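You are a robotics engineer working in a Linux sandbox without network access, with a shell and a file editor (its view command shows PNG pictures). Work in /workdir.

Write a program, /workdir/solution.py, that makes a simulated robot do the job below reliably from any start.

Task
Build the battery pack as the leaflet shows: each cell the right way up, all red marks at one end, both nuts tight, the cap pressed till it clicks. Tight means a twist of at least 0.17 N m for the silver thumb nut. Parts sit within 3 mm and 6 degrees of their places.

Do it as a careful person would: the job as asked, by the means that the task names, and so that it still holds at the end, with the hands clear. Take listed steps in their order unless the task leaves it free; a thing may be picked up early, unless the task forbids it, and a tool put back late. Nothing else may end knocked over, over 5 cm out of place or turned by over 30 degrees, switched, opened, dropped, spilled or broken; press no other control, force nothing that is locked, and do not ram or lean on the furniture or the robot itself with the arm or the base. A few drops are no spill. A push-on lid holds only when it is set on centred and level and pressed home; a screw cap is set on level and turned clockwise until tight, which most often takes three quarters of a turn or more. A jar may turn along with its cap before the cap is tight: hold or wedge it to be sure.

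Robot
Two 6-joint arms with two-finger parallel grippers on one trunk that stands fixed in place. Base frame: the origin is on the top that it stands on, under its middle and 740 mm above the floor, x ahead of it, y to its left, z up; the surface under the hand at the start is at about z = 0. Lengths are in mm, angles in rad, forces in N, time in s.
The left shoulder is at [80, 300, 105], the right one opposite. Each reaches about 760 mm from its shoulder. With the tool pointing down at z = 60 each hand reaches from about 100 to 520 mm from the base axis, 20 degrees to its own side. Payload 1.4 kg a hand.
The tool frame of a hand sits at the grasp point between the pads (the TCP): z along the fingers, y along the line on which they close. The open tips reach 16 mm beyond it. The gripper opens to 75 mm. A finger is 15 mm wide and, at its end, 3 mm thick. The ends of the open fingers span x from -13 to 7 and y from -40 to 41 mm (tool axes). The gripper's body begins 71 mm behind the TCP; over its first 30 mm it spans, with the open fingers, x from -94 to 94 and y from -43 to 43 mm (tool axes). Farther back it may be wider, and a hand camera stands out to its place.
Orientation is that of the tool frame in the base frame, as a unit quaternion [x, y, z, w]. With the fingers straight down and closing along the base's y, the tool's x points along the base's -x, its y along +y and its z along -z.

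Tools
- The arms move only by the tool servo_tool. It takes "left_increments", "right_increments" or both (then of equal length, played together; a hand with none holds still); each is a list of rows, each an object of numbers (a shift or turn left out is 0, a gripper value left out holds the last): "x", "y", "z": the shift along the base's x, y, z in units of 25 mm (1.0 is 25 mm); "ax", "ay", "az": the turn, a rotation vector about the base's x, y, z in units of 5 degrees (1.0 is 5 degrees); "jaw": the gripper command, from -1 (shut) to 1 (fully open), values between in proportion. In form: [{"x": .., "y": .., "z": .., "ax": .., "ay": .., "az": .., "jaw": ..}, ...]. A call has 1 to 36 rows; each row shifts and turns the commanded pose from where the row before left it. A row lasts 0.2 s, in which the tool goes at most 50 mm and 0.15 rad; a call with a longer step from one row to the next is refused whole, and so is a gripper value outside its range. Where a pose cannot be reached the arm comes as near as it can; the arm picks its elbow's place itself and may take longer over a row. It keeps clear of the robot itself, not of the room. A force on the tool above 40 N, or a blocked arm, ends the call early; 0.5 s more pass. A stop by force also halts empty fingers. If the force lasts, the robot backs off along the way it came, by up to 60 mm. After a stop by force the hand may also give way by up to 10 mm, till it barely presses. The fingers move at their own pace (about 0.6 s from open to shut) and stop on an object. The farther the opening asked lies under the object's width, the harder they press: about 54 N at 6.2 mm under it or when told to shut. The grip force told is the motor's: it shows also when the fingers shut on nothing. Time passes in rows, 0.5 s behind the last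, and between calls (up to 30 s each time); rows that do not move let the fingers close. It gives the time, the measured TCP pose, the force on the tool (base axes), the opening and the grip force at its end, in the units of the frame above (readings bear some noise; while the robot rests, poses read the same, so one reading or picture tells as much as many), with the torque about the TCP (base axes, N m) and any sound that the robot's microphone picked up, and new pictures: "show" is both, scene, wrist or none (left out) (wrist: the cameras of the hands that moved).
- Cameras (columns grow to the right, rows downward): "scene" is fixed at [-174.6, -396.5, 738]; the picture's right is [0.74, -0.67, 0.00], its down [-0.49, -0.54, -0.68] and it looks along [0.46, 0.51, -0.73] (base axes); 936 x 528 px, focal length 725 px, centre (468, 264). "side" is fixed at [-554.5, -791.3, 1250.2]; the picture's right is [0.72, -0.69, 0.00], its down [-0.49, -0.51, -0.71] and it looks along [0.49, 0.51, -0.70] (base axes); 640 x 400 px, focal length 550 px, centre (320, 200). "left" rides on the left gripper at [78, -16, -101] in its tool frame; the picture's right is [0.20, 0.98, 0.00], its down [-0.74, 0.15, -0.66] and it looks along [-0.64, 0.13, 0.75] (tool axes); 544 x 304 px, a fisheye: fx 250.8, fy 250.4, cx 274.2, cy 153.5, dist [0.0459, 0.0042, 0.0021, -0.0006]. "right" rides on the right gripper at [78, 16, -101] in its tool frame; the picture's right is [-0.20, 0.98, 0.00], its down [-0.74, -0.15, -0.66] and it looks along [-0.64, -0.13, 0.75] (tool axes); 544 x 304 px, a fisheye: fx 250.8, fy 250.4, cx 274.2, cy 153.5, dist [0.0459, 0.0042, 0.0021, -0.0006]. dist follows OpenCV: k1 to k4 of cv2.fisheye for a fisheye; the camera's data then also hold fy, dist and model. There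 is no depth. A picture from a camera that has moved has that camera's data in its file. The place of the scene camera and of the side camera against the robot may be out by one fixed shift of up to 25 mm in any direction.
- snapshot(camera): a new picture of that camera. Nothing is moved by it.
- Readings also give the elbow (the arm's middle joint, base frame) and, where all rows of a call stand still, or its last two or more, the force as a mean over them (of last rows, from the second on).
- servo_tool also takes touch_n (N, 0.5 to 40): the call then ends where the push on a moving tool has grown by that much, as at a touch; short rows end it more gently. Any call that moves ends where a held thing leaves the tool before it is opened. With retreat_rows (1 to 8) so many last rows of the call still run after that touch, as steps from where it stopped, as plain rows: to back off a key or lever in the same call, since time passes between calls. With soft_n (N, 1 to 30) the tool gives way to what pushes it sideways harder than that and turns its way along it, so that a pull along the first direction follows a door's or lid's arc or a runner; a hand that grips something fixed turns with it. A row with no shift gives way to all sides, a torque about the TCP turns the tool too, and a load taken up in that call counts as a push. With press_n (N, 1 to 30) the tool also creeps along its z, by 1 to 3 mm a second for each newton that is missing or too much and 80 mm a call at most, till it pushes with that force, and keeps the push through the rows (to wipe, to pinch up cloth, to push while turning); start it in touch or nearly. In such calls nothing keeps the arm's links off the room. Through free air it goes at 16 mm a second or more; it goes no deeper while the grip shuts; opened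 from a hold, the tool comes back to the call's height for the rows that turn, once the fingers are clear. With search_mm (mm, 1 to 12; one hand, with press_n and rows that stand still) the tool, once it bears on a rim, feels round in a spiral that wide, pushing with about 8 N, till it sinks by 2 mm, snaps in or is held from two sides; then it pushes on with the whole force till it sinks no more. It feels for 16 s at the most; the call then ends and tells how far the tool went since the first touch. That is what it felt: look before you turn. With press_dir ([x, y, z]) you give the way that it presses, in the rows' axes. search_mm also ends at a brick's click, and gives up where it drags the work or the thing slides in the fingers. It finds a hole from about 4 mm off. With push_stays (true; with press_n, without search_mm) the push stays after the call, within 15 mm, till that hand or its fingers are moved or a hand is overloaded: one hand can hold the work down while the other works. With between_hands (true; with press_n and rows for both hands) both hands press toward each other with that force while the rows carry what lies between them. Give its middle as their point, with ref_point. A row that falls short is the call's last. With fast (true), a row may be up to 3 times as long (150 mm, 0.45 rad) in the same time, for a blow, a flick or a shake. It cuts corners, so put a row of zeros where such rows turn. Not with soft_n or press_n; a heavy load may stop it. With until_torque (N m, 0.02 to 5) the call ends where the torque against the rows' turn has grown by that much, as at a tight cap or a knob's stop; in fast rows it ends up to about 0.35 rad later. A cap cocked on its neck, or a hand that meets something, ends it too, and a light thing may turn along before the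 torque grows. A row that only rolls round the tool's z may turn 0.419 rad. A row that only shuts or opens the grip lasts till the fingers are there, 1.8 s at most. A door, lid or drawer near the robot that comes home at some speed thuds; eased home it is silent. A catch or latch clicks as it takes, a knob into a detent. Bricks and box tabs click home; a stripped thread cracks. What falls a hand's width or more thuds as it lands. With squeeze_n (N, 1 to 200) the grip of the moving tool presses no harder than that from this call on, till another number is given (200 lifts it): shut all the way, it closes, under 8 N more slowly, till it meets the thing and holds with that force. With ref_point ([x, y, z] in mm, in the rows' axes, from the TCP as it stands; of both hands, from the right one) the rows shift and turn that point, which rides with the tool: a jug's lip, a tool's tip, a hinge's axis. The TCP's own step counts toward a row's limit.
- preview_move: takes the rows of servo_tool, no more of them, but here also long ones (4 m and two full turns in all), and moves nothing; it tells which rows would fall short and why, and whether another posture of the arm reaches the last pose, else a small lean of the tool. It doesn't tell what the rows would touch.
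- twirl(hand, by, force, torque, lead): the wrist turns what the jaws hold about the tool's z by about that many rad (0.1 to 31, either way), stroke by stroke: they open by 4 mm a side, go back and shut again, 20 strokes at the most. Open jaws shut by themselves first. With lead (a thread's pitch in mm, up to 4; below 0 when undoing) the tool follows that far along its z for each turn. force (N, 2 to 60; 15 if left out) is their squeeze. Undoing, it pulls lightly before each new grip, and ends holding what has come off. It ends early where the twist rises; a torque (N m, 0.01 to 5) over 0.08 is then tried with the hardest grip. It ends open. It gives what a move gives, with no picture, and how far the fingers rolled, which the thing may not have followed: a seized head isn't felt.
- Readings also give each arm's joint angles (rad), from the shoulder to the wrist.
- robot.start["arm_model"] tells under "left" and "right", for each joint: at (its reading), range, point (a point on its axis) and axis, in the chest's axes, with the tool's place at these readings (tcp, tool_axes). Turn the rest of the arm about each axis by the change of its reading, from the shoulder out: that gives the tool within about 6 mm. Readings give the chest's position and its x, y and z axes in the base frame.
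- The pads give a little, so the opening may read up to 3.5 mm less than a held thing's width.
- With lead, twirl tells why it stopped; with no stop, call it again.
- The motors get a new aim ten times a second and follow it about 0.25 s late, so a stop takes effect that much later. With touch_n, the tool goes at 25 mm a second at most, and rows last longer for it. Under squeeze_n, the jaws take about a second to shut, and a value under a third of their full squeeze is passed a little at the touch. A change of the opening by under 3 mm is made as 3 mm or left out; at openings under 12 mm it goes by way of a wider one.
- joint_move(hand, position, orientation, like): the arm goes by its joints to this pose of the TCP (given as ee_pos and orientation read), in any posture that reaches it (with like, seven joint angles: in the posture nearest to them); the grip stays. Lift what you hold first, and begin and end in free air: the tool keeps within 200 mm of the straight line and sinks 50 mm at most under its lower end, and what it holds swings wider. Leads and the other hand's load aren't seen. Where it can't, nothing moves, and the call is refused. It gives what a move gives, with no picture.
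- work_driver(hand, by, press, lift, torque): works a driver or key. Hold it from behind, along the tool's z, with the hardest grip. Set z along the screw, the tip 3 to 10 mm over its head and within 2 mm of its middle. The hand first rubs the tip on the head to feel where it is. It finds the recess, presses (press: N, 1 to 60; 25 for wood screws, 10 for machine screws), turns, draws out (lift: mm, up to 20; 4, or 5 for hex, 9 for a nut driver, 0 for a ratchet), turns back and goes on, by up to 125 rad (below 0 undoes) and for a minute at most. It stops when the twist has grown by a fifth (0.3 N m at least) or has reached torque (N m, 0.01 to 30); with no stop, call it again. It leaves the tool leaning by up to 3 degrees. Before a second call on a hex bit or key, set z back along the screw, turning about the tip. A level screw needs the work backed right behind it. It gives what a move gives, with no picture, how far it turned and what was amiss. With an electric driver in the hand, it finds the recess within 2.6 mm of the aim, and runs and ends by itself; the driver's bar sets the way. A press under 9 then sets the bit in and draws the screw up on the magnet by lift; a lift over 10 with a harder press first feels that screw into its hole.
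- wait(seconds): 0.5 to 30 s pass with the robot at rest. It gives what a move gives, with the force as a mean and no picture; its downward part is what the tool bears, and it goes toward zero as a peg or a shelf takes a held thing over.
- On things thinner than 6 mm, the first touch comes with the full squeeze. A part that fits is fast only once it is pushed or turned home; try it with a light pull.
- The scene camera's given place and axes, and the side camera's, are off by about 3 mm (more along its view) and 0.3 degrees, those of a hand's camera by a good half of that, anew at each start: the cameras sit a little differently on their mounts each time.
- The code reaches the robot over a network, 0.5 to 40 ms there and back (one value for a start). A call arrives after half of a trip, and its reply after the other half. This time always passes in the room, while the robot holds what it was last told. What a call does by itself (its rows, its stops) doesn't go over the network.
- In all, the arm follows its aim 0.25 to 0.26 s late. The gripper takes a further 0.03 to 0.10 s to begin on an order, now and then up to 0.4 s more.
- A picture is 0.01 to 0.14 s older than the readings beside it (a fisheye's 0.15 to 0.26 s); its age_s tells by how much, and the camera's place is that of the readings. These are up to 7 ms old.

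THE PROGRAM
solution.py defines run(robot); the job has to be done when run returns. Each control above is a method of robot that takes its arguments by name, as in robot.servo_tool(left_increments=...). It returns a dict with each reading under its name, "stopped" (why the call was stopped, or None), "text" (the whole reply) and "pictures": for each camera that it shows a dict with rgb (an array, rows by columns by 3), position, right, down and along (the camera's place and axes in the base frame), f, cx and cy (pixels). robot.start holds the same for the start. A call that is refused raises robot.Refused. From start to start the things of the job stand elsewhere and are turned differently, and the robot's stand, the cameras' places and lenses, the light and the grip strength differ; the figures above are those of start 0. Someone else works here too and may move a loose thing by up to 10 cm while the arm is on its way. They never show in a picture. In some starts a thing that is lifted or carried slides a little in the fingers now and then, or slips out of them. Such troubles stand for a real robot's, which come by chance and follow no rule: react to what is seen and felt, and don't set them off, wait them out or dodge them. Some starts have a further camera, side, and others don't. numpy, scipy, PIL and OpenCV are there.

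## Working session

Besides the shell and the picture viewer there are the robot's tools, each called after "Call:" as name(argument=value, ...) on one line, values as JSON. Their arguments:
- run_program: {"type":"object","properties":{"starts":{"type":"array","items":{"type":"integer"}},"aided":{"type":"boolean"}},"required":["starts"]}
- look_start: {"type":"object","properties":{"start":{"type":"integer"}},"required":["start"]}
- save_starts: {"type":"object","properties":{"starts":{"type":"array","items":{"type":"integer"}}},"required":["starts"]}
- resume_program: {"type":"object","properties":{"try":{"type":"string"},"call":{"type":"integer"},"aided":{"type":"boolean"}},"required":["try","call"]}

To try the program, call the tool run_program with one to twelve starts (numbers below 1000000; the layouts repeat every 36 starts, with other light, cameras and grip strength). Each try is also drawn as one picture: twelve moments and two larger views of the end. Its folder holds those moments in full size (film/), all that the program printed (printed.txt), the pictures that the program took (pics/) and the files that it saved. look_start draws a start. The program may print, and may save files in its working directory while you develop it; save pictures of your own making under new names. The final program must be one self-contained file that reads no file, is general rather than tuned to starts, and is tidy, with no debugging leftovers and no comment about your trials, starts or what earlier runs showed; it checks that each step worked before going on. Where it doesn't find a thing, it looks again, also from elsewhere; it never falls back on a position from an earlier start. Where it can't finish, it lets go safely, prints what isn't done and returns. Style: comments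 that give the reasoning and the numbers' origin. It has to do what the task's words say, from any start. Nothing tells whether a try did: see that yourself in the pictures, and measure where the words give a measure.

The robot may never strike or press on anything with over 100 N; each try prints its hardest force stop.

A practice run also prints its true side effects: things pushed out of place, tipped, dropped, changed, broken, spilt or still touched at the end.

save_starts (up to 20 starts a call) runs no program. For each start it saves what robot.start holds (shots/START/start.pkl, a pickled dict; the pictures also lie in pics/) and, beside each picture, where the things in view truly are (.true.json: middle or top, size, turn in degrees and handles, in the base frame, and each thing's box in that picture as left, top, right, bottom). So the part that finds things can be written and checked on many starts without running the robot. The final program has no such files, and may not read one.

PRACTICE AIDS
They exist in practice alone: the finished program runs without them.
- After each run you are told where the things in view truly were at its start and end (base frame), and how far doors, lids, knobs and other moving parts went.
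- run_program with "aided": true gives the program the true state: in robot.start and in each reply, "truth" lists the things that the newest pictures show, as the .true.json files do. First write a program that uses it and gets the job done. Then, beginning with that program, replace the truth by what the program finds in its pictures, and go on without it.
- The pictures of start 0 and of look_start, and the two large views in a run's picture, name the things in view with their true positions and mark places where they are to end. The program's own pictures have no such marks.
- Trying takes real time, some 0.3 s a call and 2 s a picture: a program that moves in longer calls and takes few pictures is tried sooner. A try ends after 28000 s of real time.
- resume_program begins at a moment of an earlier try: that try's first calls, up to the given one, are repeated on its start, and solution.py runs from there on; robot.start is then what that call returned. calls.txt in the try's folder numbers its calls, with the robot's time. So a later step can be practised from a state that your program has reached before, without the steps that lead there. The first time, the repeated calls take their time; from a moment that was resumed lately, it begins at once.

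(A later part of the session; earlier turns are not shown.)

```bash
cd /workdir && grep -n "\.ground(" src/*.py; for n in 1157 1213 1464 1756 1772 1780 1828 2220 2347 2393; do sed -n ${n}p dev/final.py; done; cat dev/harness.py | head -80; grep -n "def \(blend\|skew\|hand_solids\|camera_mount\)" -c src/*.py >/dev/null
```

```text
    return [(kind, shift(z=by) @ rest, period, [(colour, z + by, *more) for colour, z, *more in clues if colour != "table"])
            prior = spread(3, 3, 4, 12, 12, 9) if askew else spread(3, 3, 5, 7, 5, 5) if slab else spread(2, 2, 3, 4, 4, 5)
            [raised(start, a), raised(goal, b), goal] for a, b in ((0.15, 0.15), (0.35, 0.35), (0.35, 0), (0, 0.35), (0.6, 0.6))]
    "case": grips(19, 58, ACROSS, (0, 14, -14, 28, -28), spare=9) + grips(25, 58, ACROSS, (0, 14, -14), (0, -8), 9, cost=1),
PRESSES = {kind: grips(SHAPES[kind].solids[0].corners[:, 2].max(), 0, ROUND, (6,), (0, 16, 32, -16), 0) for kind in SLABS}
                    grips(-4.5 + np.clip(7 * end * np.cos(h * DEG) * np.sin(p * DEG), -3, 0), 18, (h,), (30 * end,), (p,),
          + [Place(kind, x, 0, 69.3, 73, 90) for kind, x in (("red plate", -36), ("blue plate", 0), ("black plate", 36))]
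            few = np.argsort(prices + (strain(poses @ grip.tool, hand) if thing.parent else 20 * ramp(far, 440, 520)))[:400]
            if self.relocate(self.case, poses, prices + site_cost(poses) + 20 * ramp(footprint_gap(poses, at), 130, 30)):
            fit = thing and thing.kind == place.kind and thing is not self.spoilt and self.way_in(hand, place) is not None
import pickle,os,sys,time,json,traceback
np.set_printoptions(precision=2,suppress=True,linewidth=170)
cv2.setNumThreads(1)
try:
    import ctypes
        for _n in ('openblas_set_num_threads','scipy_openblas_set_num_threads64_','scipy_openblas_set_num_threads','openblas_set_num_threads64_'):
            if hasattr(ctypes.CDLL(_l),_n): getattr(ctypes.CDLL(_l),_n)(1)
except Exception: pass
CAP=3200
class Tap:
    """dev wrapper: counts calls, logs replies"""
    def __init__(s,robot,n=0): s._r=robot;s.start=robot.start;s.Refused=robot.Refused;s.n=n;s.f=open('trace.txt','w')
    def __getattr__(s,name):
        def f(**k):
            r=getattr(s._r,name)(**k);s.n+=1
            if (r.get('t') or 0)>CAP: raise Over
            if name=='preview_move': s.f.write(f"{s.n} preview {r['text'][:150]}\n");return r
            extra=[l for l in r['text'].split('\n') if l.split(':')[0].split('_')[0] not in('t','left','right','chest position','chest axes') and 'joints allow' not in l and 'picture' not in l]
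            hs=[h for h in HANDS if h+'_increments' in k or k.get('hand')==h]
            who='>'.join(fr.name for fr in traceback.extract_stack()[:-1] if fr.name not in('run','call','play','<module>') and 'solution' in fr.filename)
            s.f.write(f"{s.n} t{r.get('t')} {who} n{len(k.get(hs[0]+'_increments',[]))} { {a:b for a,b in k.items() if 'incr' not in a} or ''} "+' '.join(f"{h[0]}{np.round(r[h+'_ee_pos'],1).tolist()} F{np.round(r[h+'_contact_force']).astype(int).tolist()} w{r[h+'_gripper_width']}"+(f" q{np.round(r[h+'_joint angles'],2).tolist()} a{np.round(log(inv(JOB[0].aims[h])@read_pose(r,h)),2).tolist()}" if 'screw' in who and JOB[0] else '') for h in hs)+f" {r['stopped'] or ''} {' | '.join(extra)}\n");s.f.flush()
            return r
        return f
TAP=[None];JOB=[None]
def note(*a):
    t=' '.join(str(x) for x in a);TAP[0].f.write('   # '+t+'\n');TAP[0].f.flush()
_observe=Belief.observe
def _obs(self,view,thing,*a,**k):
    self.aim(view);M0=self.where(thing);C0=view.camera;cov=self.cov.copy()
    J=self.jacobian(thing)-adjoint(inv(M0)@view.camera)@self.camera_jacobian(view.hand);prior=J@self.cov@J.T+fit_floor(thing.shape,carry(inv(M0),C0[:3,3]))
    bl=[(self.where(t),t.kind) for t in self.things if t is not thing]
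    f=_observe(self,view,thing,*a,**k)
    if TAP[0] and 'survey' not in [fr.name for fr in traceback.extract_stack()]:
        d=log(inv(M0)@f.pose);os.makedirs('fits',exist_ok=True);n=TAP[0].n;i=len(os.listdir('fits'))
        note(f"fit{i} {view.hand[0]} {thing.kind} q{f.quality:.2f} n{f.count} {'ok' if f.good else 'BAD'} d{np.round(d[:3],1).tolist()} {np.round(d[3:]/DEG,1).tolist()} sd{np.round(np.sqrt(np.diag(prior))[:3],1).tolist()}")
        v={k:x for k,x in view.__dict__.items() if k not in('unhidden','robot','rgb')};v['camera']=C0;v['rgb']=cv2.imencode('.png',view.rgb)[1]
        pickle.dump(dict(v=v,kind=thing.kind,guess=M0,prior=prior,pose=f.pose,bl=bl,q=f.quality,n=n,held=thing.parent if thing.parent in HANDS else None,true={h:self.true_joints(h,view.joints[h]) for h in HANDS}),open(f'fits/{i:03d}.pkl','wb'))
    return f
Belief.observe=_obs
class _P(pickle.Pickler):
    def persistent_id(s,o):
        if isinstance(o,Tap): return 'robot'
class _U(pickle.Unpickler):
    def persistent_load(s,i): return TAP[0]
    def find_class(s,m,n): return globals()[n] if n in globals() and not m.startswith(('numpy','builtins','cv2')) else super().find_class(m,n)
def keep(job,tag):
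    import types
    m=sys.modules.setdefault(Belief.__module__,types.ModuleType(Belief.__module__))
    for k,v in list(globals().items()):
        if isinstance(v,type): setattr(m,k,v)
    st=dict(job.__dict__);st['reply']={k:v for k,v in st['reply'].items() if k!='pictures'};st['ground']=st['ground'].astype(np.float32)
    os.makedirs('keep',exist_ok=True);_P(open(f'keep/{TAP[0].n:04d}_{tag}.pkl','wb')).dump(st)
def begin(robot,cls):
    """fresh start, or the kept state named in /workdir/resume.txt if this is a resumed try"""
    if robot.start['t']<0.5: TAP[0]=Tap(robot);return cls(TAP[0]),False
    f=open('/workdir/resume.txt').read().strip();TAP[0]=Tap(robot,int(os.path.basename(f)[:4]))
    job=cls.__new__(cls);job.__dict__.update(_U(open(f,'rb')).load());upgrade(job);return job,True
def upgrade(job):
    for t in job.belief.things:
        if t.place: t.place=next(p for p in PLACES if (p.kind,p.x,p.y)==(t.place.kind,t.place.x,t.place.y))
    b=job.belief
    if not hasattr(job,'haunts'): job.haunts=[t.pose[:2,3] for t in b.things if t.parent is None];job.laid=[]
    if not hasattr(job,'raised'): job.raised={t:carry(b.where(t),t.shape.corners) for t in job.loose() if t.kind in SLABS and (carry(b.where(t),t.shape.corners)-t.shape.corners)[:,2].max()>6};job.bare=job.bare.astype(np.uint8);[fill(job.bare,c,1) for c in job.raised.values()]
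    if len(b.arms)==48:
        b.arms=np.insert(b.arms,[24]*6+[48]*6,0)
        for ax in (0,1): b.cov=np.insert(b.cov,[24]*6+[48]*6,0,ax)
        for i in [*range(24,30),*range(54,60)]: b.cov[i,i]=1e-4
        for t in b.things: t.slot=slice(t.slot.start+12,t.slot.stop+12)
```

Call:
run_program(starts=[130,119,122,126,127,129,132,133,135,137,139,141])

```text
start 130: the program ran to its end; ended at 2033 s after 1041 calls; force stops 0; side effects: none; picture: runs/050_start130/film.png
truly, at the start (base frame, mm): cell case middle [136.0, 4.0, 51.0], turned 66.0 degrees; teal cell middle [414.0, 217.0, 33.0], turned 66.0 degrees; teal cell middle [361.0, 148.0, 39.0], turned -95.0 degrees; teal cell middle [261.0, 232.0, 15.0], turned -93.0 degrees; teal cell middle [259.0, 187.0, 15.0], turned -93.0 degrees; teal cell middle [357.0, 104.0, 39.0], turned -95.0 degrees; teal cell middle [353.0, 59.0, 39.0], turned -95.0 degrees; teal cell middle [257.0, 140.0, 15.0], turned -93.0 degrees; teal cell middle [255.0, 97.0, 15.0], turned -93.0 degrees; yellow side panel middle [459.0, 144.0, 31.0], turned -87.0 degrees; yellow side panel middle [499.0, 146.0, 31.0], turned -87.0 degrees; white cell frame middle [421.0, -65.0, 5.0], turned 60.0 degrees; red contact plate middle [185.0, -171.0, 6.0], turned 25.0 degrees; blue bridge plate middle [498.0, 8.0, 6.0], turned -97.0 degrees; black contact plate middle [325.0, 286.0, 6.0], turned -100.0 degrees; green balance board middle [353.0, -349.0, 6.0], turned -176.0 degrees
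truly, at the end (base frame, mm): cell case middle [202.0, -43.0, 51.0], turned 104.0 degrees; teal cell middle [199.0, -81.0, 37.0], turned 18.0 degrees; teal cell middle [188.0, -34.0, 36.0], turned -141.0 degrees; teal cell middle [182.0, -11.0, 36.0], turned -67.0 degrees; teal cell middle [205.0, -5.0, 36.0], turned 7.0 degrees; teal cell middle [211.0, -29.0, 36.0], turned -172.0 degrees; teal cell middle [223.0, -74.0, 37.0], turned -67.0 degrees; teal cell middle [194.0, -57.0, 37.0], turned -109.0 degrees; teal cell middle [217.0, -52.0, 36.0], turned -9.0 degrees; yellow side panel middle [178.0, -49.0, 37.0], turned -76.0 degrees; yellow side panel middle [227.0, -37.0, 37.0], turned -76.0 degrees; white cell frame middle [202.0, -43.0, 68.0], turned 104.0 degrees; blue bridge plate middle [202.0, -42.0, 75.0], turned 105.0 degrees; black contact plate middle [192.0, -8.0, 75.0], turned 104.0 degrees; green balance board middle [202.0, -43.0, 84.0], turned 104.0 degrees; grey pack cover middle [202.0, -43.0, 93.0], turned 104.0 degrees
903 s: no hand can get at the board
built 2025.6 cpu 311 MB 211

start 119: the program ran to its end; ended at 1688 s after 972 calls; force stops 0; side effects: none; picture: runs/050_start119/film.png
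truly, at the start (base frame, mm): cell case middle [312.0, 55.0, 51.0], turned -70.0 degrees; teal cell middle [507.0, 414.0, 33.0], turned -125.0 degrees; teal cell middle [328.0, 363.0, 33.0], turned 160.0 degrees; teal cell middle [225.0, 341.0, 15.0], turned -99.0 degrees; teal cell middle [218.0, 297.0, 15.0], turned -99.0 degrees; teal cell middle [382.0, 279.0, 39.0], turned -93.0 degrees; teal cell middle [380.0, 234.0, 39.0], turned -93.0 degrees; teal cell middle [211.0, 250.0, 15.0], turned -99.0 degrees; teal cell middle [204.0, 208.0, 15.0], turned -99.0 degrees; yellow side panel middle [459.0, 316.0, 31.0], turned -91.0 degrees; yellow side panel middle [499.0, 315.0, 31.0], turned -91.0 degrees; white cell frame middle [144.0, -90.0, 8.0], turned -176.0 degrees; red contact plate middle [313.0, 171.0, 6.0], turned 178.0 degrees; blue bridge plate middle [441.0, 103.0, 6.0], turned -15.0 degrees; black contact plate middle [406.0, -6.0, 6.0], turned -173.0 degrees; green balance board middle [286.0, -115.0, 18.0], turned 96.0 degrees
truly, at the end (base frame, mm): cell case middle [223.0, 48.0, 51.0], turned -89.0 degrees; teal cell middle [235.0, 37.0, 36.0], turned 115.0 degrees; teal cell middle [210.0, 84.0, 37.0], turned 70.0 degrees; teal cell middle [211.0, 13.0, 36.0], turned 10.0 degrees; teal cell middle [236.0, 13.0, 36.0], turned -67.0 degrees; teal cell middle [211.0, 36.0, 36.0], turned -168.0 degrees; teal cell middle [234.0, 85.0, 37.0], turned -123.0 degrees; teal cell middle [234.0, 60.0, 37.0], turned 66.0 degrees; teal cell middle [210.0, 61.0, 37.0], turned 175.0 degrees; yellow side panel middle [248.0, 50.0, 37.0], turned 91.0 degrees; yellow side panel middle [198.0, 48.0, 37.0], turned 91.0 degrees; white cell frame middle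 [223.0, 48.0, 68.0], turned -89.0 degrees; red contact plate middle [223.0, 84.0, 75.0], turned 91.0 degrees; blue bridge plate middle [223.0, 48.0, 75.0], turned -90.0 degrees; black contact plate middle [223.0, 12.0, 75.0], turned 91.0 degrees; green balance board middle [223.0, 49.0, 84.0], turned -89.0 degrees
130 s: the nut slipped from the fingers
942 s: the cover is not where it was
built 1681.0 cpu 217 MB 223

start 122: the program ran to its end; ended at 1517 s after 875 calls; force stops 0; side effects: none; picture: runs/050_start122/film.png
truly, at the start (base frame, mm): cell case middle [312.0, -9.0, 51.0], turned -89.0 degrees; teal cell middle [169.0, 318.0, 33.0], turned -120.0 degrees; teal cell middle [350.0, 193.0, 39.0], turned -72.0 degrees; teal cell middle [233.0, 237.0, 15.0], turned -88.0 degrees; teal cell middle [235.0, 192.0, 15.0], turned -88.0 degrees; teal cell middle [363.0, 150.0, 39.0], turned -72.0 degrees; teal cell middle [377.0, 107.0, 39.0], turned -72.0 degrees; teal cell middle [236.0, 145.0, 15.0], turned -88.0 degrees; teal cell middle [238.0, 102.0, 15.0], turned -88.0 degrees; yellow side panel middle [436.0, 185.0, 31.0], turned -90.0 degrees; yellow side panel middle [476.0, 185.0, 31.0], turned -90.0 degrees; white cell frame middle [158.0, -132.0, 5.0], turned -116.0 degrees; red contact plate middle [120.0, 42.0, 6.0], turned -22.0 degrees; blue bridge plate middle [447.0, -11.0, 6.0], turned -9.0 degrees; black contact plate middle [421.0, -105.0, 6.0], turned -95.0 degrees; green balance board middle [284.0, -207.0, 18.0], turned -103.0 degrees
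truly, at the end (base frame, mm): cell case middle [310.0, -10.0, 51.0], turned -89.0 degrees; teal cell middle [322.0, -22.0, 36.0], turned -105.0 degrees; teal cell middle [297.0, 26.0, 37.0], turned 32.0 degrees; teal cell middle [299.0, -46.0, 36.0], turned -23.0 degrees; teal cell middle [298.0, 2.0, 37.0], turned 145.0 degrees; teal cell middle [299.0, -22.0, 36.0], turned -162.0 degrees; teal cell middle [322.0, 26.0, 37.0], turned -42.0 degrees; teal cell middle [323.0, -45.0, 36.0], turned 9.0 degrees; teal cell middle [322.0, 2.0, 37.0], turned -100.0 degrees; yellow side panel middle [335.0, -9.0, 37.0], turned -89.0 degrees; yellow side panel middle [285.0, -11.0, 37.0], turned -89.0 degrees; white cell frame middle [310.0, -10.0, 68.0], turned -89.0 degrees; red contact plate middle [310.0, 26.0, 75.0], turned 91.0 degrees; blue bridge plate middle [310.0, -10.0, 75.0], turned -88.0 degrees; green balance board middle [310.0, -9.0, 84.0], turned -89.0 degrees; grey pack cover middle [311.0, -10.0, 93.0], turned -89.0 degrees
223 s: the cell slipped from the fingers
built 1509.4 cpu 192 MB 206

start 126: the program ran to its end; ended at 1614 s after 927 calls; force stops 0; side effects: none; picture: runs/050_start126/film.png
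truly, at the start (base frame, mm): cell case middle [346.0, -17.0, 51.0], turned -109.0 degrees; teal cell middle [268.0, 339.0, 33.0], turned -84.0 degrees; teal cell middle [373.0, 244.0, 39.0], turned -91.0 degrees; teal cell middle [285.0, 245.0, 15.0], turned -94.0 degrees; teal cell middle [282.0, 200.0, 15.0], turned -94.0 degrees; teal cell middle [372.0, 199.0, 39.0], turned -91.0 degrees; teal cell middle [371.0, 154.0, 39.0], turned -91.0 degrees; teal cell middle [279.0, 153.0, 15.0], turned -94.0 degrees; teal cell middle [277.0, 110.0, 15.0], turned -94.0 degrees; yellow side panel middle [432.0, 165.0, 31.0], turned -94.0 degrees; yellow side panel middle [472.0, 162.0, 31.0], turned -94.0 degrees; white cell frame middle [160.0, -4.0, 5.0], turned -34.0 degrees; red contact plate middle [467.0, -59.0, 6.0], turned -150.0 degrees; blue bridge plate middle [449.0, 25.0, 6.0], turned -105.0 degrees; black contact plate middle [185.0, 116.0, 6.0], turned -142.0 degrees; green balance board middle [220.0, -220.0, 15.0], turned 84.0 degrees
truly, at the end (base frame, mm): cell case middle [288.0, -7.0, 51.0], turned -90.0 degrees; teal cell middle [275.0, 29.0, 37.0], turned -174.0 degrees; teal cell middle [300.0, -19.0, 36.0], turned 166.0 degrees; teal cell middle [300.0, 5.0, 36.0], turned -81.0 degrees; teal cell middle [276.0, 5.0, 36.0], turned 143.0 degrees; teal cell middle [276.0, -19.0, 36.0], turned 149.0 degrees; teal cell middle [299.0, 29.0, 37.0], turned -122.0 degrees; teal cell middle [276.0, -43.0, 36.0], turned 170.0 degrees; teal cell middle [300.0, -43.0, 36.0], turned -81.0 degrees; yellow side panel middle [312.0, -6.0, 37.0], turned -90.0 degrees; yellow side panel middle [262.0, -7.0, 37.0], turned -89.0 degrees; white cell frame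 middle [288.0, -7.0, 68.0], turned -90.0 degrees; red contact plate middle [287.0, 28.0, 75.0], turned -90.0 degrees; blue bridge plate middle [289.0, -7.0, 75.0], turned -90.0 degrees; black contact plate middle [289.0, -43.0, 75.0], turned -90.0 degrees; green balance board middle [288.0, -7.0, 84.0], turned -90.0 degrees
1109 s: the nut is not where it was
built 1606.3 cpu 188 MB 217

start 127: the program ran to its end; ended at 1703 s after 1012 calls; force stops 0; side effects: none; picture: runs/050_start127/film.png
truly, at the start (base frame, mm): cell case middle [118.0, -36.0, 51.0], turned 100.0 degrees; teal cell middle [383.0, 310.0, 33.0], turned -78.0 degrees; teal cell middle [357.0, 214.0, 39.0], turned -86.0 degrees; teal cell middle [265.0, 288.0, 15.0], turned -98.0 degrees; teal cell middle [259.0, 243.0, 15.0], turned -98.0 degrees; teal cell middle [360.0, 169.0, 39.0], turned -86.0 degrees; teal cell middle [363.0, 124.0, 39.0], turned -86.0 degrees; teal cell middle [252.0, 196.0, 15.0], turned -98.0 degrees; teal cell middle [246.0, 154.0, 15.0], turned -98.0 degrees; yellow side panel middle [435.0, 226.0, 31.0], turned -90.0 degrees; yellow side panel middle [475.0, 226.0, 31.0], turned -90.0 degrees; white cell frame middle [198.0, -204.0, 19.0], turned -57.0 degrees; blue bridge plate middle [430.0, 124.0, 6.0], turned 6.0 degrees; black contact plate middle [140.0, 86.0, 6.0], turned 122.0 degrees; green balance board middle [344.0, 9.0, 3.0], turned 71.0 degrees; grey pack cover middle [358.0, -151.0, 23.0], turned 146.0 degrees
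truly, at the end (base frame, mm): cell case middle [233.0, 23.0, 51.0], turned 87.0 degrees; teal cell middle [219.0, -12.0, 37.0], turned -109.0 degrees; teal cell middle [243.0, -13.0, 37.0], turned -118.0 degrees; teal cell middle [224.0, 60.0, 36.0], turned 138.0 degrees; teal cell middle [245.0, 11.0, 37.0], turned 143.0 degrees; teal cell middle [222.0, 36.0, 36.0], turned -57.0 degrees; teal cell middle [246.0, 34.0, 36.0], turned -117.0 degrees; teal cell middle [247.0, 58.0, 36.0], turned 78.0 degrees; yellow side panel middle [208.0, 25.0, 37.0], turned -93.0 degrees; yellow side panel middle [259.0, 22.0, 37.0], turned -94.0 degrees; white cell frame middle [233.0, 23.0, 68.0], turned -93.0 degrees; blue bridge plate middle [234.0, 23.0, 75.0], turned -94.0 degrees; black contact plate middle [236.0, 59.0, 75.0], turned 86.0 degrees; green balance board middle [233.0, 23.0, 84.0], turned 87.0 degrees; grey pack cover middle [233.0, 23.0, 93.0], turned 87.0 degrees; silver thumb nut middle [230.0, -37.0, 99.0], turned -127.0 degrees
784 s: the blue plate is not where it was
built 1695.6 cpu 224 MB 221

start 129: the program ran to its end; ended at 1583 s after 880 calls; force stops 0; side effects: none; picture: runs/050_start129/film.png
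truly, at the start (base frame, mm): cell case middle [331.0, -92.0, 51.0], turned -104.0 degrees; teal cell middle [427.0, 207.0, 33.0], turned 141.0 degrees; teal cell middle [365.0, 157.0, 39.0], turned -90.0 degrees; teal cell middle [244.0, 209.0, 15.0], turned -72.0 degrees; teal cell middle [257.0, 166.0, 15.0], turned -72.0 degrees; teal cell middle [365.0, 112.0, 39.0], turned -90.0 degrees; teal cell middle [365.0, 67.0, 39.0], turned -90.0 degrees; teal cell middle [272.0, 121.0, 15.0], turned -72.0 degrees; teal cell middle [285.0, 81.0, 15.0], turned -72.0 degrees; yellow side panel middle [436.0, 114.0, 31.0], turned -79.0 degrees; yellow side panel middle [475.0, 122.0, 31.0], turned -79.0 degrees; white cell frame middle [302.0, -319.0, 18.0], turned -38.0 degrees; red contact plate middle [128.0, 26.0, 6.0], turned 34.0 degrees; blue bridge plate middle [456.0, -53.0, 6.0], turned 162.0 degrees; black contact plate middle [380.0, 17.0, 6.0], turned -78.0 degrees; green balance board middle [129.0, -76.0, 3.0], turned -14.0 degrees
truly, at the end (base frame, mm): cell case middle [244.0, -34.0, 51.0], turned -90.0 degrees; teal cell middle [256.0, -70.0, 36.0], turned -123.0 degrees; teal cell middle [256.0, 2.0, 37.0], turned 163.0 degrees; teal cell middle [232.0, -22.0, 37.0], turned -22.0 degrees; teal cell middle [256.0, -22.0, 37.0], turned 127.0 degrees; teal cell middle [232.0, -46.0, 36.0], turned 178.0 degrees; teal cell middle [232.0, 2.0, 37.0], turned -151.0 degrees; teal cell middle [256.0, -46.0, 36.0], turned -35.0 degrees; teal cell middle [232.0, -70.0, 36.0], turned -22.0 degrees; yellow side panel middle [269.0, -34.0, 37.0], turned -90.0 degrees; yellow side panel middle [219.0, -33.0, 37.0], turned -90.0 degrees; white cell frame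 middle [244.0, -34.0, 68.0], turned 90.0 degrees; red contact plate middle [244.0, 2.0, 75.0], turned 90.0 degrees; blue bridge plate middle [245.0, -33.0, 75.0], turned -89.0 degrees; black contact plate middle [245.0, -70.0, 75.0], turned -90.0 degrees; green balance board middle [244.0, -34.0, 84.0], turned -90.0 degrees
built 1573.0 cpu 217 MB 212

start 132: the program ran to its end; ended at 1744 s after 1056 calls; force stops 0; side effects: none; picture: runs/050_start132/film.png
truly, at the start (base frame, mm): cell case middle [306.0, 36.0, 51.0], turned 91.0 degrees; teal cell middle [312.0, 335.0, 33.0], turned -119.0 degrees; teal cell middle [381.0, 258.0, 39.0], turned -94.0 degrees; teal cell middle [227.0, 338.0, 15.0], turned -103.0 degrees; teal cell middle [217.0, 294.0, 15.0], turned -103.0 degrees; teal cell middle [377.0, 214.0, 39.0], turned -94.0 degrees; teal cell middle [374.0, 169.0, 39.0], turned -94.0 degrees; teal cell middle [206.0, 248.0, 15.0], turned -103.0 degrees; teal cell middle [196.0, 207.0, 15.0], turned -103.0 degrees; yellow side panel middle [449.0, 260.0, 31.0], turned -80.0 degrees; yellow side panel middle [488.0, 267.0, 31.0], turned -80.0 degrees; white cell frame middle [193.0, -160.0, 9.0], turned 179.0 degrees; red contact plate middle [149.0, 64.0, 6.0], turned 45.0 degrees; blue bridge plate middle [153.0, -60.0, 6.0], turned 0.0 degrees; black contact plate middle [428.0, 8.0, 6.0], turned -125.0 degrees; green balance board middle [421.0, 33.0, 13.0], turned 122.0 degrees
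truly, at the end (base frame, mm): cell case middle [277.0, 10.0, 51.0], turned 88.0 degrees; teal cell middle [289.0, -27.0, 37.0], turned 44.0 degrees; teal cell middle [266.0, 22.0, 36.0], turned -66.0 degrees; teal cell middle [290.0, 45.0, 36.0], turned -160.0 degrees; teal cell middle [289.0, -3.0, 37.0], turned -173.0 degrees; teal cell middle [290.0, 22.0, 36.0], turned 174.0 degrees; teal cell middle [264.0, -26.0, 37.0], turned -155.0 degrees; teal cell middle [265.0, -2.0, 36.0], turned 127.0 degrees; teal cell middle [266.0, 46.0, 36.0], turned 155.0 degrees; yellow side panel middle [252.0, 11.0, 37.0], turned -92.0 degrees; yellow side panel middle [303.0, 9.0, 37.0], turned -92.0 degrees; white cell frame middle [277.0, 10.0, 68.0], turned -91.0 degrees; red contact plate middle [277.0, -26.0, 75.0], turned 87.0 degrees; blue bridge plate middle [277.0, 10.0, 75.0], turned -91.0 degrees; green balance board middle [277.0, 10.0, 84.0], turned 88.0 degrees; grey pack cover middle [277.0, 9.0, 93.0], turned 88.0 degrees
built 1737.9 cpu 238 MB 214

start 133: the program ran to its end; ended at 1797 s after 987 calls; force stops 0; side effects: none; picture: runs/050_start133/film.png
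truly, at the start (base frame, mm): cell case middle [297.0, 80.0, 51.0], turned -87.0 degrees; teal cell middle [270.0, 487.0, 33.0], turned -92.0 degrees; teal cell middle [322.0, 350.0, 33.0], turned 96.0 degrees; teal cell middle [238.0, 375.0, 15.0], turned -111.0 degrees; teal cell middle [221.0, 333.0, 15.0], turned -111.0 degrees; teal cell middle [377.0, 254.0, 39.0], turned -87.0 degrees; teal cell middle [379.0, 209.0, 39.0], turned -87.0 degrees; teal cell middle [204.0, 289.0, 15.0], turned -111.0 degrees; teal cell middle [189.0, 249.0, 15.0], turned -111.0 degrees; yellow side panel middle [447.0, 303.0, 31.0], turned -85.0 degrees; yellow side panel middle [487.0, 306.0, 31.0], turned -85.0 degrees; white cell frame middle [162.0, -128.0, 13.0], turned -143.0 degrees; red contact plate middle [153.0, 172.0, 6.0], turned -103.0 degrees; blue bridge plate middle [485.0, 76.0, 6.0], turned -82.0 degrees; black contact plate middle [372.0, 425.0, 6.0], turned 85.0 degrees; green balance board middle [434.0, 46.0, 11.0], turned -149.0 degrees
truly, at the end (base frame, mm): cell case middle [235.0, 42.0, 51.0], turned -94.0 degrees; teal cell middle [226.0, 78.0, 36.0], turned 177.0 degrees; teal cell middle [222.0, 31.0, 36.0], turned -11.0 degrees; teal cell middle [224.0, 55.0, 36.0], turned -12.0 degrees; teal cell middle [221.0, 7.0, 36.0], turned -55.0 degrees; teal cell middle [246.0, 29.0, 36.0], turned -134.0 degrees; teal cell middle [249.0, 77.0, 36.0], turned -118.0 degrees; teal cell middle [248.0, 53.0, 36.0], turned 17.0 degrees; teal cell middle [244.0, 5.0, 36.0], turned 138.0 degrees; yellow side panel middle [260.0, 41.0, 37.0], turned -94.0 degrees; yellow side panel middle [210.0, 44.0, 37.0], turned 86.0 degrees; white cell frame middle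 [235.0, 42.0, 68.0], turned -94.0 degrees; red contact plate middle [237.0, 77.0, 75.0], turned -94.0 degrees; blue bridge plate middle [234.0, 42.0, 75.0], turned -95.0 degrees; black contact plate middle [233.0, 6.0, 75.0], turned -93.0 degrees; green balance board middle [235.0, 42.0, 84.0], turned -94.0 degrees
built 1789.7 cpu 225 MB 212

start 135: the program ran to its end; ended at 1652 s after 900 calls; force stops 0; side effects: none; picture: runs/050_start135/film.png
truly, at the start (base frame, mm): cell case middle [321.0, -40.0, 51.0], turned -48.0 degrees; teal cell middle [421.0, 296.0, 33.0], turned -124.0 degrees; teal cell middle [365.0, 207.0, 39.0], turned -90.0 degrees; teal cell middle [252.0, 286.0, 15.0], turned -77.0 degrees; teal cell middle [262.0, 242.0, 15.0], turned -77.0 degrees; teal cell middle [365.0, 162.0, 39.0], turned -90.0 degrees; teal cell middle [365.0, 117.0, 39.0], turned -90.0 degrees; teal cell middle [273.0, 196.0, 15.0], turned -77.0 degrees; teal cell middle [282.0, 154.0, 15.0], turned -77.0 degrees; yellow side panel middle [418.0, 202.0, 31.0], turned -90.0 degrees; yellow side panel middle [458.0, 202.0, 31.0], turned -90.0 degrees; white cell frame middle [292.0, -206.0, 20.0], turned -48.0 degrees; red contact plate middle [447.0, 50.0, 6.0], turned 160.0 degrees; blue bridge plate middle [439.0, -42.0, 6.0], turned -104.0 degrees; black contact plate middle [130.0, 181.0, 6.0], turned 4.0 degrees; green balance board middle [176.0, -44.0, 3.0], turned 92.0 degrees
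truly, at the end (base frame, mm): cell case middle [287.0, 0.0, 51.0], turned -92.0 degrees; teal cell middle [300.0, 36.0, 37.0], turned -155.0 degrees; teal cell middle [276.0, 37.0, 37.0], turned 15.0 degrees; teal cell middle [299.0, -36.0, 36.0], turned -84.0 degrees; teal cell middle [275.0, 12.0, 37.0], turned -172.0 degrees; teal cell middle [299.0, -13.0, 37.0], turned 165.0 degrees; teal cell middle [275.0, -11.0, 36.0], turned 180.0 degrees; teal cell middle [274.0, -35.0, 36.0], turned 138.0 degrees; teal cell middle [300.0, 12.0, 37.0], turned -101.0 degrees; yellow side panel middle [312.0, 0.0, 37.0], turned -92.0 degrees; yellow side panel middle [261.0, 2.0, 37.0], turned 88.0 degrees; white cell frame middle [287.0, 0.0, 68.0], turned 88.0 degrees; red contact plate middle [288.0, 36.0, 75.0], turned 89.0 degrees; blue bridge plate middle [287.0, 1.0, 75.0], turned -92.0 degrees; black contact plate middle [286.0, -37.0, 75.0], turned -92.0 degrees; green balance board middle [287.0, 0.0, 84.0], turned -92.0 degrees
897 s: the nut is not where it was
built 1641.0 cpu 186 MB 236

start 137: the program ran to its end; ended at 1753 s after 947 calls; force stops 0; side effects: none; picture: runs/050_start137/film.png
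truly, at the start (base frame, mm): cell case middle [248.0, -6.0, 51.0], turned -98.0 degrees; teal cell middle [472.0, 285.0, 33.0], turned -93.0 degrees; teal cell middle [338.0, 200.0, 39.0], turned -90.0 degrees; teal cell middle [227.0, 313.0, 15.0], turned -93.0 degrees; teal cell middle [225.0, 268.0, 15.0], turned -93.0 degrees; teal cell middle [338.0, 155.0, 39.0], turned -90.0 degrees; teal cell middle [338.0, 110.0, 39.0], turned -90.0 degrees; teal cell middle [222.0, 221.0, 15.0], turned -93.0 degrees; teal cell middle [220.0, 178.0, 15.0], turned -93.0 degrees; yellow side panel middle [393.0, 236.0, 31.0], turned -93.0 degrees; yellow side panel middle [433.0, 234.0, 31.0], turned -93.0 degrees; white cell frame middle [99.0, -133.0, 17.0], turned 2.0 degrees; red contact plate middle [410.0, 58.0, 6.0], turned -70.0 degrees; blue bridge plate middle [88.0, 53.0, 6.0], turned 121.0 degrees; black contact plate middle [328.0, 39.0, 6.0], turned -145.0 degrees; green balance board middle [405.0, 0.0, 10.0], turned 103.0 degrees
truly, at the end (base frame, mm): cell case middle [248.0, -7.0, 51.0], turned -99.0 degrees; teal cell middle [242.0, 31.0, 37.0], turned 167.0 degrees; teal cell middle [235.0, -17.0, 36.0], turned 141.0 degrees; teal cell middle [255.0, -44.0, 36.0], turned 148.0 degrees; teal cell middle [231.0, -40.0, 36.0], turned -133.0 degrees; teal cell middle [258.0, -20.0, 36.0], turned -54.0 degrees; teal cell middle [265.0, 27.0, 36.0], turned -129.0 degrees; teal cell middle [238.0, 7.0, 36.0], turned -93.0 degrees; teal cell middle [262.0, 3.0, 36.0], turned -136.0 degrees; yellow side panel middle [273.0, -10.0, 37.0], turned -99.0 degrees; yellow side panel middle [223.0, -2.0, 37.0], turned 81.0 degrees; white cell frame middle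 [248.0, -6.0, 68.0], turned 81.0 degrees; blue bridge plate middle [249.0, -7.0, 75.0], turned -99.0 degrees; black contact plate middle [243.0, -42.0, 75.0], turned -99.0 degrees; green balance board middle [249.0, -7.0, 84.0], turned -99.0 degrees; grey pack cover middle [248.0, -7.0, 93.0], turned -99.0 degrees
built 1746.8 cpu 252 MB 214

start 139: the program ran to its end; ended at 1688 s after 953 calls; force stops 0; side effects: none; picture: runs/050_start139/film.png
truly, at the start (base frame, mm): cell case middle [301.0, 54.0, 51.0], turned 103.0 degrees; teal cell middle [352.0, 459.0, 33.0], turned 80.0 degrees; teal cell middle [350.0, 343.0, 39.0], turned -91.0 degrees; teal cell middle [230.0, 359.0, 15.0], turned -89.0 degrees; teal cell middle [231.0, 314.0, 15.0], turned -89.0 degrees; teal cell middle [349.0, 298.0, 39.0], turned -91.0 degrees; teal cell middle [348.0, 253.0, 39.0], turned -91.0 degrees; teal cell middle [232.0, 266.0, 15.0], turned -89.0 degrees; teal cell middle [234.0, 224.0, 15.0], turned -89.0 degrees; yellow side panel middle [444.0, 287.0, 31.0], turned -98.0 degrees; yellow side panel middle [483.0, 281.0, 31.0], turned -98.0 degrees; white cell frame middle [148.0, -48.0, 5.0], turned -98.0 degrees; red contact plate middle [445.0, -5.0, 6.0], turned -44.0 degrees; blue bridge plate middle [406.0, 110.0, 6.0], turned 23.0 degrees; black contact plate middle [148.0, 69.0, 6.0], turned 15.0 degrees; green balance board middle [358.0, -121.0, 18.0], turned -87.0 degrees
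truly, at the end (base frame, mm): cell case middle [248.0, 42.0, 51.0], turned 90.0 degrees; teal cell middle [261.0, 6.0, 37.0], turned 5.0 degrees; teal cell middle [260.0, 53.0, 36.0], turned -138.0 degrees; teal cell middle [237.0, 78.0, 36.0], turned -144.0 degrees; teal cell middle [237.0, 30.0, 36.0], turned 115.0 degrees; teal cell middle [236.0, 53.0, 36.0], turned -122.0 degrees; teal cell middle [236.0, 6.0, 37.0], turned 178.0 degrees; teal cell middle [260.0, 77.0, 36.0], turned 158.0 degrees; teal cell middle [261.0, 29.0, 36.0], turned -8.0 degrees; yellow side panel middle [223.0, 42.0, 37.0], turned 90.0 degrees; yellow side panel middle [273.0, 42.0, 37.0], turned 90.0 degrees; white cell frame middle [248.0, 42.0, 68.0], turned -90.0 degrees; red contact plate middle [247.0, 5.0, 75.0], turned -90.0 degrees; blue bridge plate middle [248.0, 41.0, 75.0], turned -90.0 degrees; black contact plate middle [249.0, 78.0, 75.0], turned 90.0 degrees; green balance board middle [248.0, 41.0, 84.0], turned 90.0 degrees
933 s: the cover is not where it was
built 1682.4 cpu 216 MB 213

start 141: the program ran to its end; ended at 1873 s after 1237 calls; force stops 0; side effects: none; picture: runs/050_start141/film.png
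truly, at the start (base frame, mm): cell case middle [309.0, -130.0, 51.0], turned -90.0 degrees; teal cell middle [325.0, 242.0, 33.0], turned -10.0 degrees; teal cell middle [360.0, 124.0, 39.0], turned -97.0 degrees; teal cell middle [187.0, 138.0, 15.0], turned -78.0 degrees; teal cell middle [196.0, 94.0, 15.0], turned -78.0 degrees; teal cell middle [355.0, 79.0, 39.0], turned -97.0 degrees; teal cell middle [349.0, 35.0, 39.0], turned -97.0 degrees; teal cell middle [206.0, 48.0, 15.0], turned -78.0 degrees; teal cell middle [215.0, 6.0, 15.0], turned -78.0 degrees; yellow side panel middle [423.0, 94.0, 31.0], turned -95.0 degrees; yellow side panel middle [463.0, 91.0, 31.0], turned -95.0 degrees; white cell frame middle [347.0, -375.0, 18.0], turned 95.0 degrees; red contact plate middle [465.0, -199.0, 6.0], turned 161.0 degrees; blue bridge plate middle [427.0, -141.0, 6.0], turned -81.0 degrees; black contact plate middle [518.0, 144.0, 6.0], turned 13.0 degrees; green balance board middle [412.0, -129.0, 15.0], turned -63.0 degrees
truly, at the end (base frame, mm): cell case middle [299.0, -37.0, 51.0], turned -76.0 degrees; teal cell middle [291.0, -52.0, 36.0], turned -159.0 degrees; teal cell middle [284.0, -28.0, 36.0], turned -85.0 degrees; teal cell middle [308.0, -22.0, 37.0], turned -39.0 degrees; teal cell middle [302.0, 1.0, 37.0], turned 23.0 degrees; teal cell middle [313.0, -46.0, 36.0], turned -69.0 degrees; teal cell middle [319.0, -69.0, 36.0], turned 142.0 degrees; teal cell middle [296.0, -74.0, 36.0], turned -40.0 degrees; yellow side panel middle [322.0, -30.0, 37.0], turned -76.0 degrees; yellow side panel middle [273.0, -43.0, 37.0], turned -76.0 degrees; white cell frame middle [299.0, -37.0, 68.0], turned -76.0 degrees; red contact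 plate middle [290.0, -3.0, 75.0], turned -77.0 degrees; blue bridge plate middle [298.0, -37.0, 75.0], turned 104.0 degrees; black contact plate middle [308.0, -73.0, 75.0], turned -76.0 degrees; green balance board middle [299.0, -37.0, 84.0], turned -76.0 degrees; grey pack cover middle [299.0, -37.0, 93.0], turned -76.0 degrees
1003 s: the black plate does not go in
built 1863.1 cpu 215 MB 206
```

```bash
cd /workdir; grep -h ENV runs/050_start130/trace.txt; ls runs/050_start130/film; for r in runs/050_*; do echo "$r: $(grep -c "# stroke.*torque grew" $r/trace.txt) $(grep "# nut " $r/trace.txt | sed 's/ *# nut//' | tr '\n' ';') $(grep "# press" $r/trace.txt | tail -1 | sed 's/ *# press//')"; done; awk 'index($0,"STEP 21 "){p=1} p' runs/050_start130/trace.txt | grep "# stroke" | sed 's/stopped in row \([0-9]*\).*measured one/STOP\1/' | cut -c1-260 | tail -22
```

```text
   # ENV [{'OPENBLAS_NUM_THREADS': '1', 'OMP_NUM_THREADS': '1'}, 2, 1]
00_0s.png
01_73s.png
02_126s.png
03_197s.png
04_310s.png
05_478s.png
06_659s.png
07_874s.png
08_1081s.png
09_1331s.png
10_1647s.png
11_2033s.png
runs/050_start119: 4  [-60.1  -0.   94.2] False; [59.9 -0.  93. ] True; [-60.2  -0.1  93.6] True;  [ 0.18  0.03  0.5   0.01  0.01 -3.14] [1.4, -1.8, 8.4] True
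runs/050_start122: 4  [-60.1   0.1  94.2] False; [59.9 -0.  92.8] True; [-60.   -0.   93.1] True;  [-1.06 -0.12 -0.66 -0.04  0.03 -3.14] [1.7, 2.0, 7.2] True
runs/050_start126: 4  [-60.1   0.1  94.2] False; [59.9 -0.1 92.8] True; [-60.   0.  93.] True;  [-1.9   0.03 -0.93 -0.03  0.02 -3.14] [0.6, 0.5, 7.7] True
runs/050_start127: 4  [-60.   -0.   94.1] False; [59.9 -0.1 93.1] True; [-60.1  -0.1  93. ] True;  [ 0.51 -0.64 -0.78 -0.01 -0.02 -0.  ] [1.8, 2.0, 9.1] True
runs/050_start129: 4  [-60.1  -0.1  94.2] False; [59.8 -0.1 92.5] True; [-60.1  -0.2  94.1] True;  [ 0.36  1.61 -1.71  0.01 -0.05  3.14] [-4.6, 0.8, 7.5] True
runs/050_start130: 4  [-60.  -0.  94.] False; [60. -0. 93.] True; [-60.1  -0.1  93.2] True;  [ 0.34 -0.5  -0.11 -0.01 -0.01  0.  ] [0.7, 4.3, 8.1] True
runs/050_start132: 4  [-60.    0.   94.3] False; [60.  -0.1 93.1] True; [-60.   -0.1  93. ] True;  [-0.15  0.2  -0.41 -0.01  0.01 -0.  ] [2.1, -1.1, 7.7] True
runs/050_start133: 5  [-60.   -0.1  94.1] False; [60.  -0.1 93.1] True; [-60.   -0.2  93. ] True;  [ 0.14  0.16 -0.5  -0.04 -0.03  3.14] [0.5, 0.3, 9.1] True
runs/050_start135: 4  [-60.   -0.1  94. ] False; [60.  -0.1 93. ] True; [-60.1  -0.1  93.4] True;  [ 0.18  2.5  -5.11 -0.01  0.07 -3.14] [-5.7, -2.9, 7.0] True
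runs/050_start137: 4  [-60.    0.1  94.2] False; [59.9  0.  93.1] True; [-60.   -0.   93.4] True;  [ 0.1   0.41 -0.62  0.02 -0.02  3.14] [2.2, 3.7, 7.1] True
runs/050_start139: 4  [-59.9  -0.1  94.3] False; [60.  -0.1 93.1] True; [-60.   -0.1  93.1] True;  [ 0.13 -0.26 -0.29 -0.01  0.02 -0.  ] [-0.1, -0.8, 9.5] True
runs/050_start141: 4  [-60.1  -0.   94.2] False; [59.1 -1.8 92.3] True; [-60.1  -0.1  93. ] True;  [ 0.23  0.93 -1.4  -0.04 -0.03  3.14] [-0.4, -1.4, 8.2] True
   # stroke 236 None [-0.2, 0.15, 0.03] 98.9
   # stroke 236 None [-0.23, 0.06, 0.05] 98.3
   # stroke 236 None [0.05, 0.25, 0.03] 97.6
   # stroke 235 None [0.02, 0.09, 0.08] 96.9
   # stroke 235 None [-0.06, 0.04, 0.09] 96.3
   # stroke 236 None [-0.17, 0.12, 0.03] 95.6
   # stroke 236 None [-0.15, -0.07, -0.02] 95.0
   # stroke 235 None [-0.11, 0.03, -0.01] 94.3
   # stroke 236 None [-0.1, -0.07, 0.03] 93.7
   # stroke 233 None [-0.15, 0.18, 0.26] 93.0
   # stroke 10 STOP6 [-0.12, -0.08, -0.02] 93.0
   # stroke 6 STOP4 [-0.22, -0.09, 0.03] 93.0
   # stroke 237 None [-0.03, -0.01, 0.46] 93.9
   # stroke 1 STOP3 [-0.01, 0.01, -0.04] 93.2
   # stroke 0 STOP3 [0.04, -0.03, 0.0] 93.2
```

View /workdir/runs/050_start130/film.png

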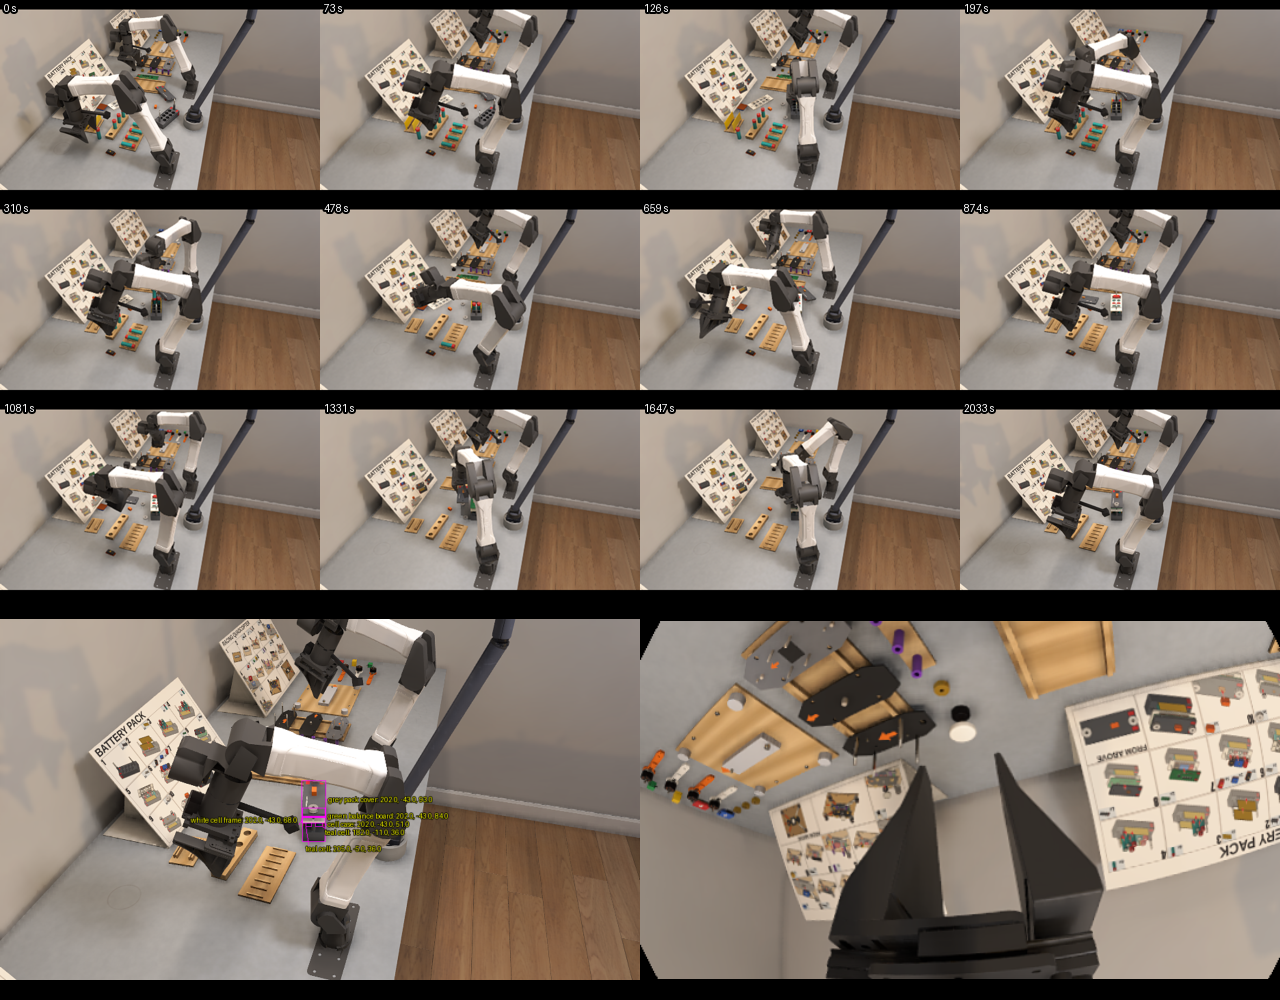

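```bash
cd /workdir && ls runs | tail -15 && wc -l src/* dev/final.py && cat build.py
```

```text
049_start92
049_start94
049_start95
050_start119
050_start122
050_start126
050_start127
050_start129
050_start130
050_start132
050_start133
050_start135
050_start137
050_start139
050_start141
   203 src/10_geometry.py
    81 src/20_solids.py
   138 src/30_views.py
   226 src/35_shapes.py
   124 src/40_fit.py
   196 src/45_belief.py
   273 src/50_survey.py
   285 src/60_motion.py
   190 src/70_scene.py
   207 src/80_plan.py
   258 src/85_handle.py
   231 src/87_table.py
   122 src/88_fasten.py
    78 src/90_job.py
  2615 dev/final.py
  5227 total
import glob,sys,re
src=''.join(open(f).read().strip('\n')+'\n\n\n' for f in sorted(glob.glob('/workdir/src/*.py'))).rstrip('\n')+'\n'
open('/workdir/dev/lib.py','w').write(src)
final=''.join(l for l in src.splitlines(True) if not re.match(r'\s*note\(',l) and '#DEV' not in l)
open('/workdir/dev/final.py','w').write(final)
if len(sys.argv)>1:
    if sys.argv[1]=='final': open('/workdir/solution.py','w').write(final)
    else: open('/workdir/solution.py','w').write(src+'\n\n'+''.join(open(f).read()+'\n' for f in sys.argv[1:]))
print(final.count('\n'),'lines')
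```

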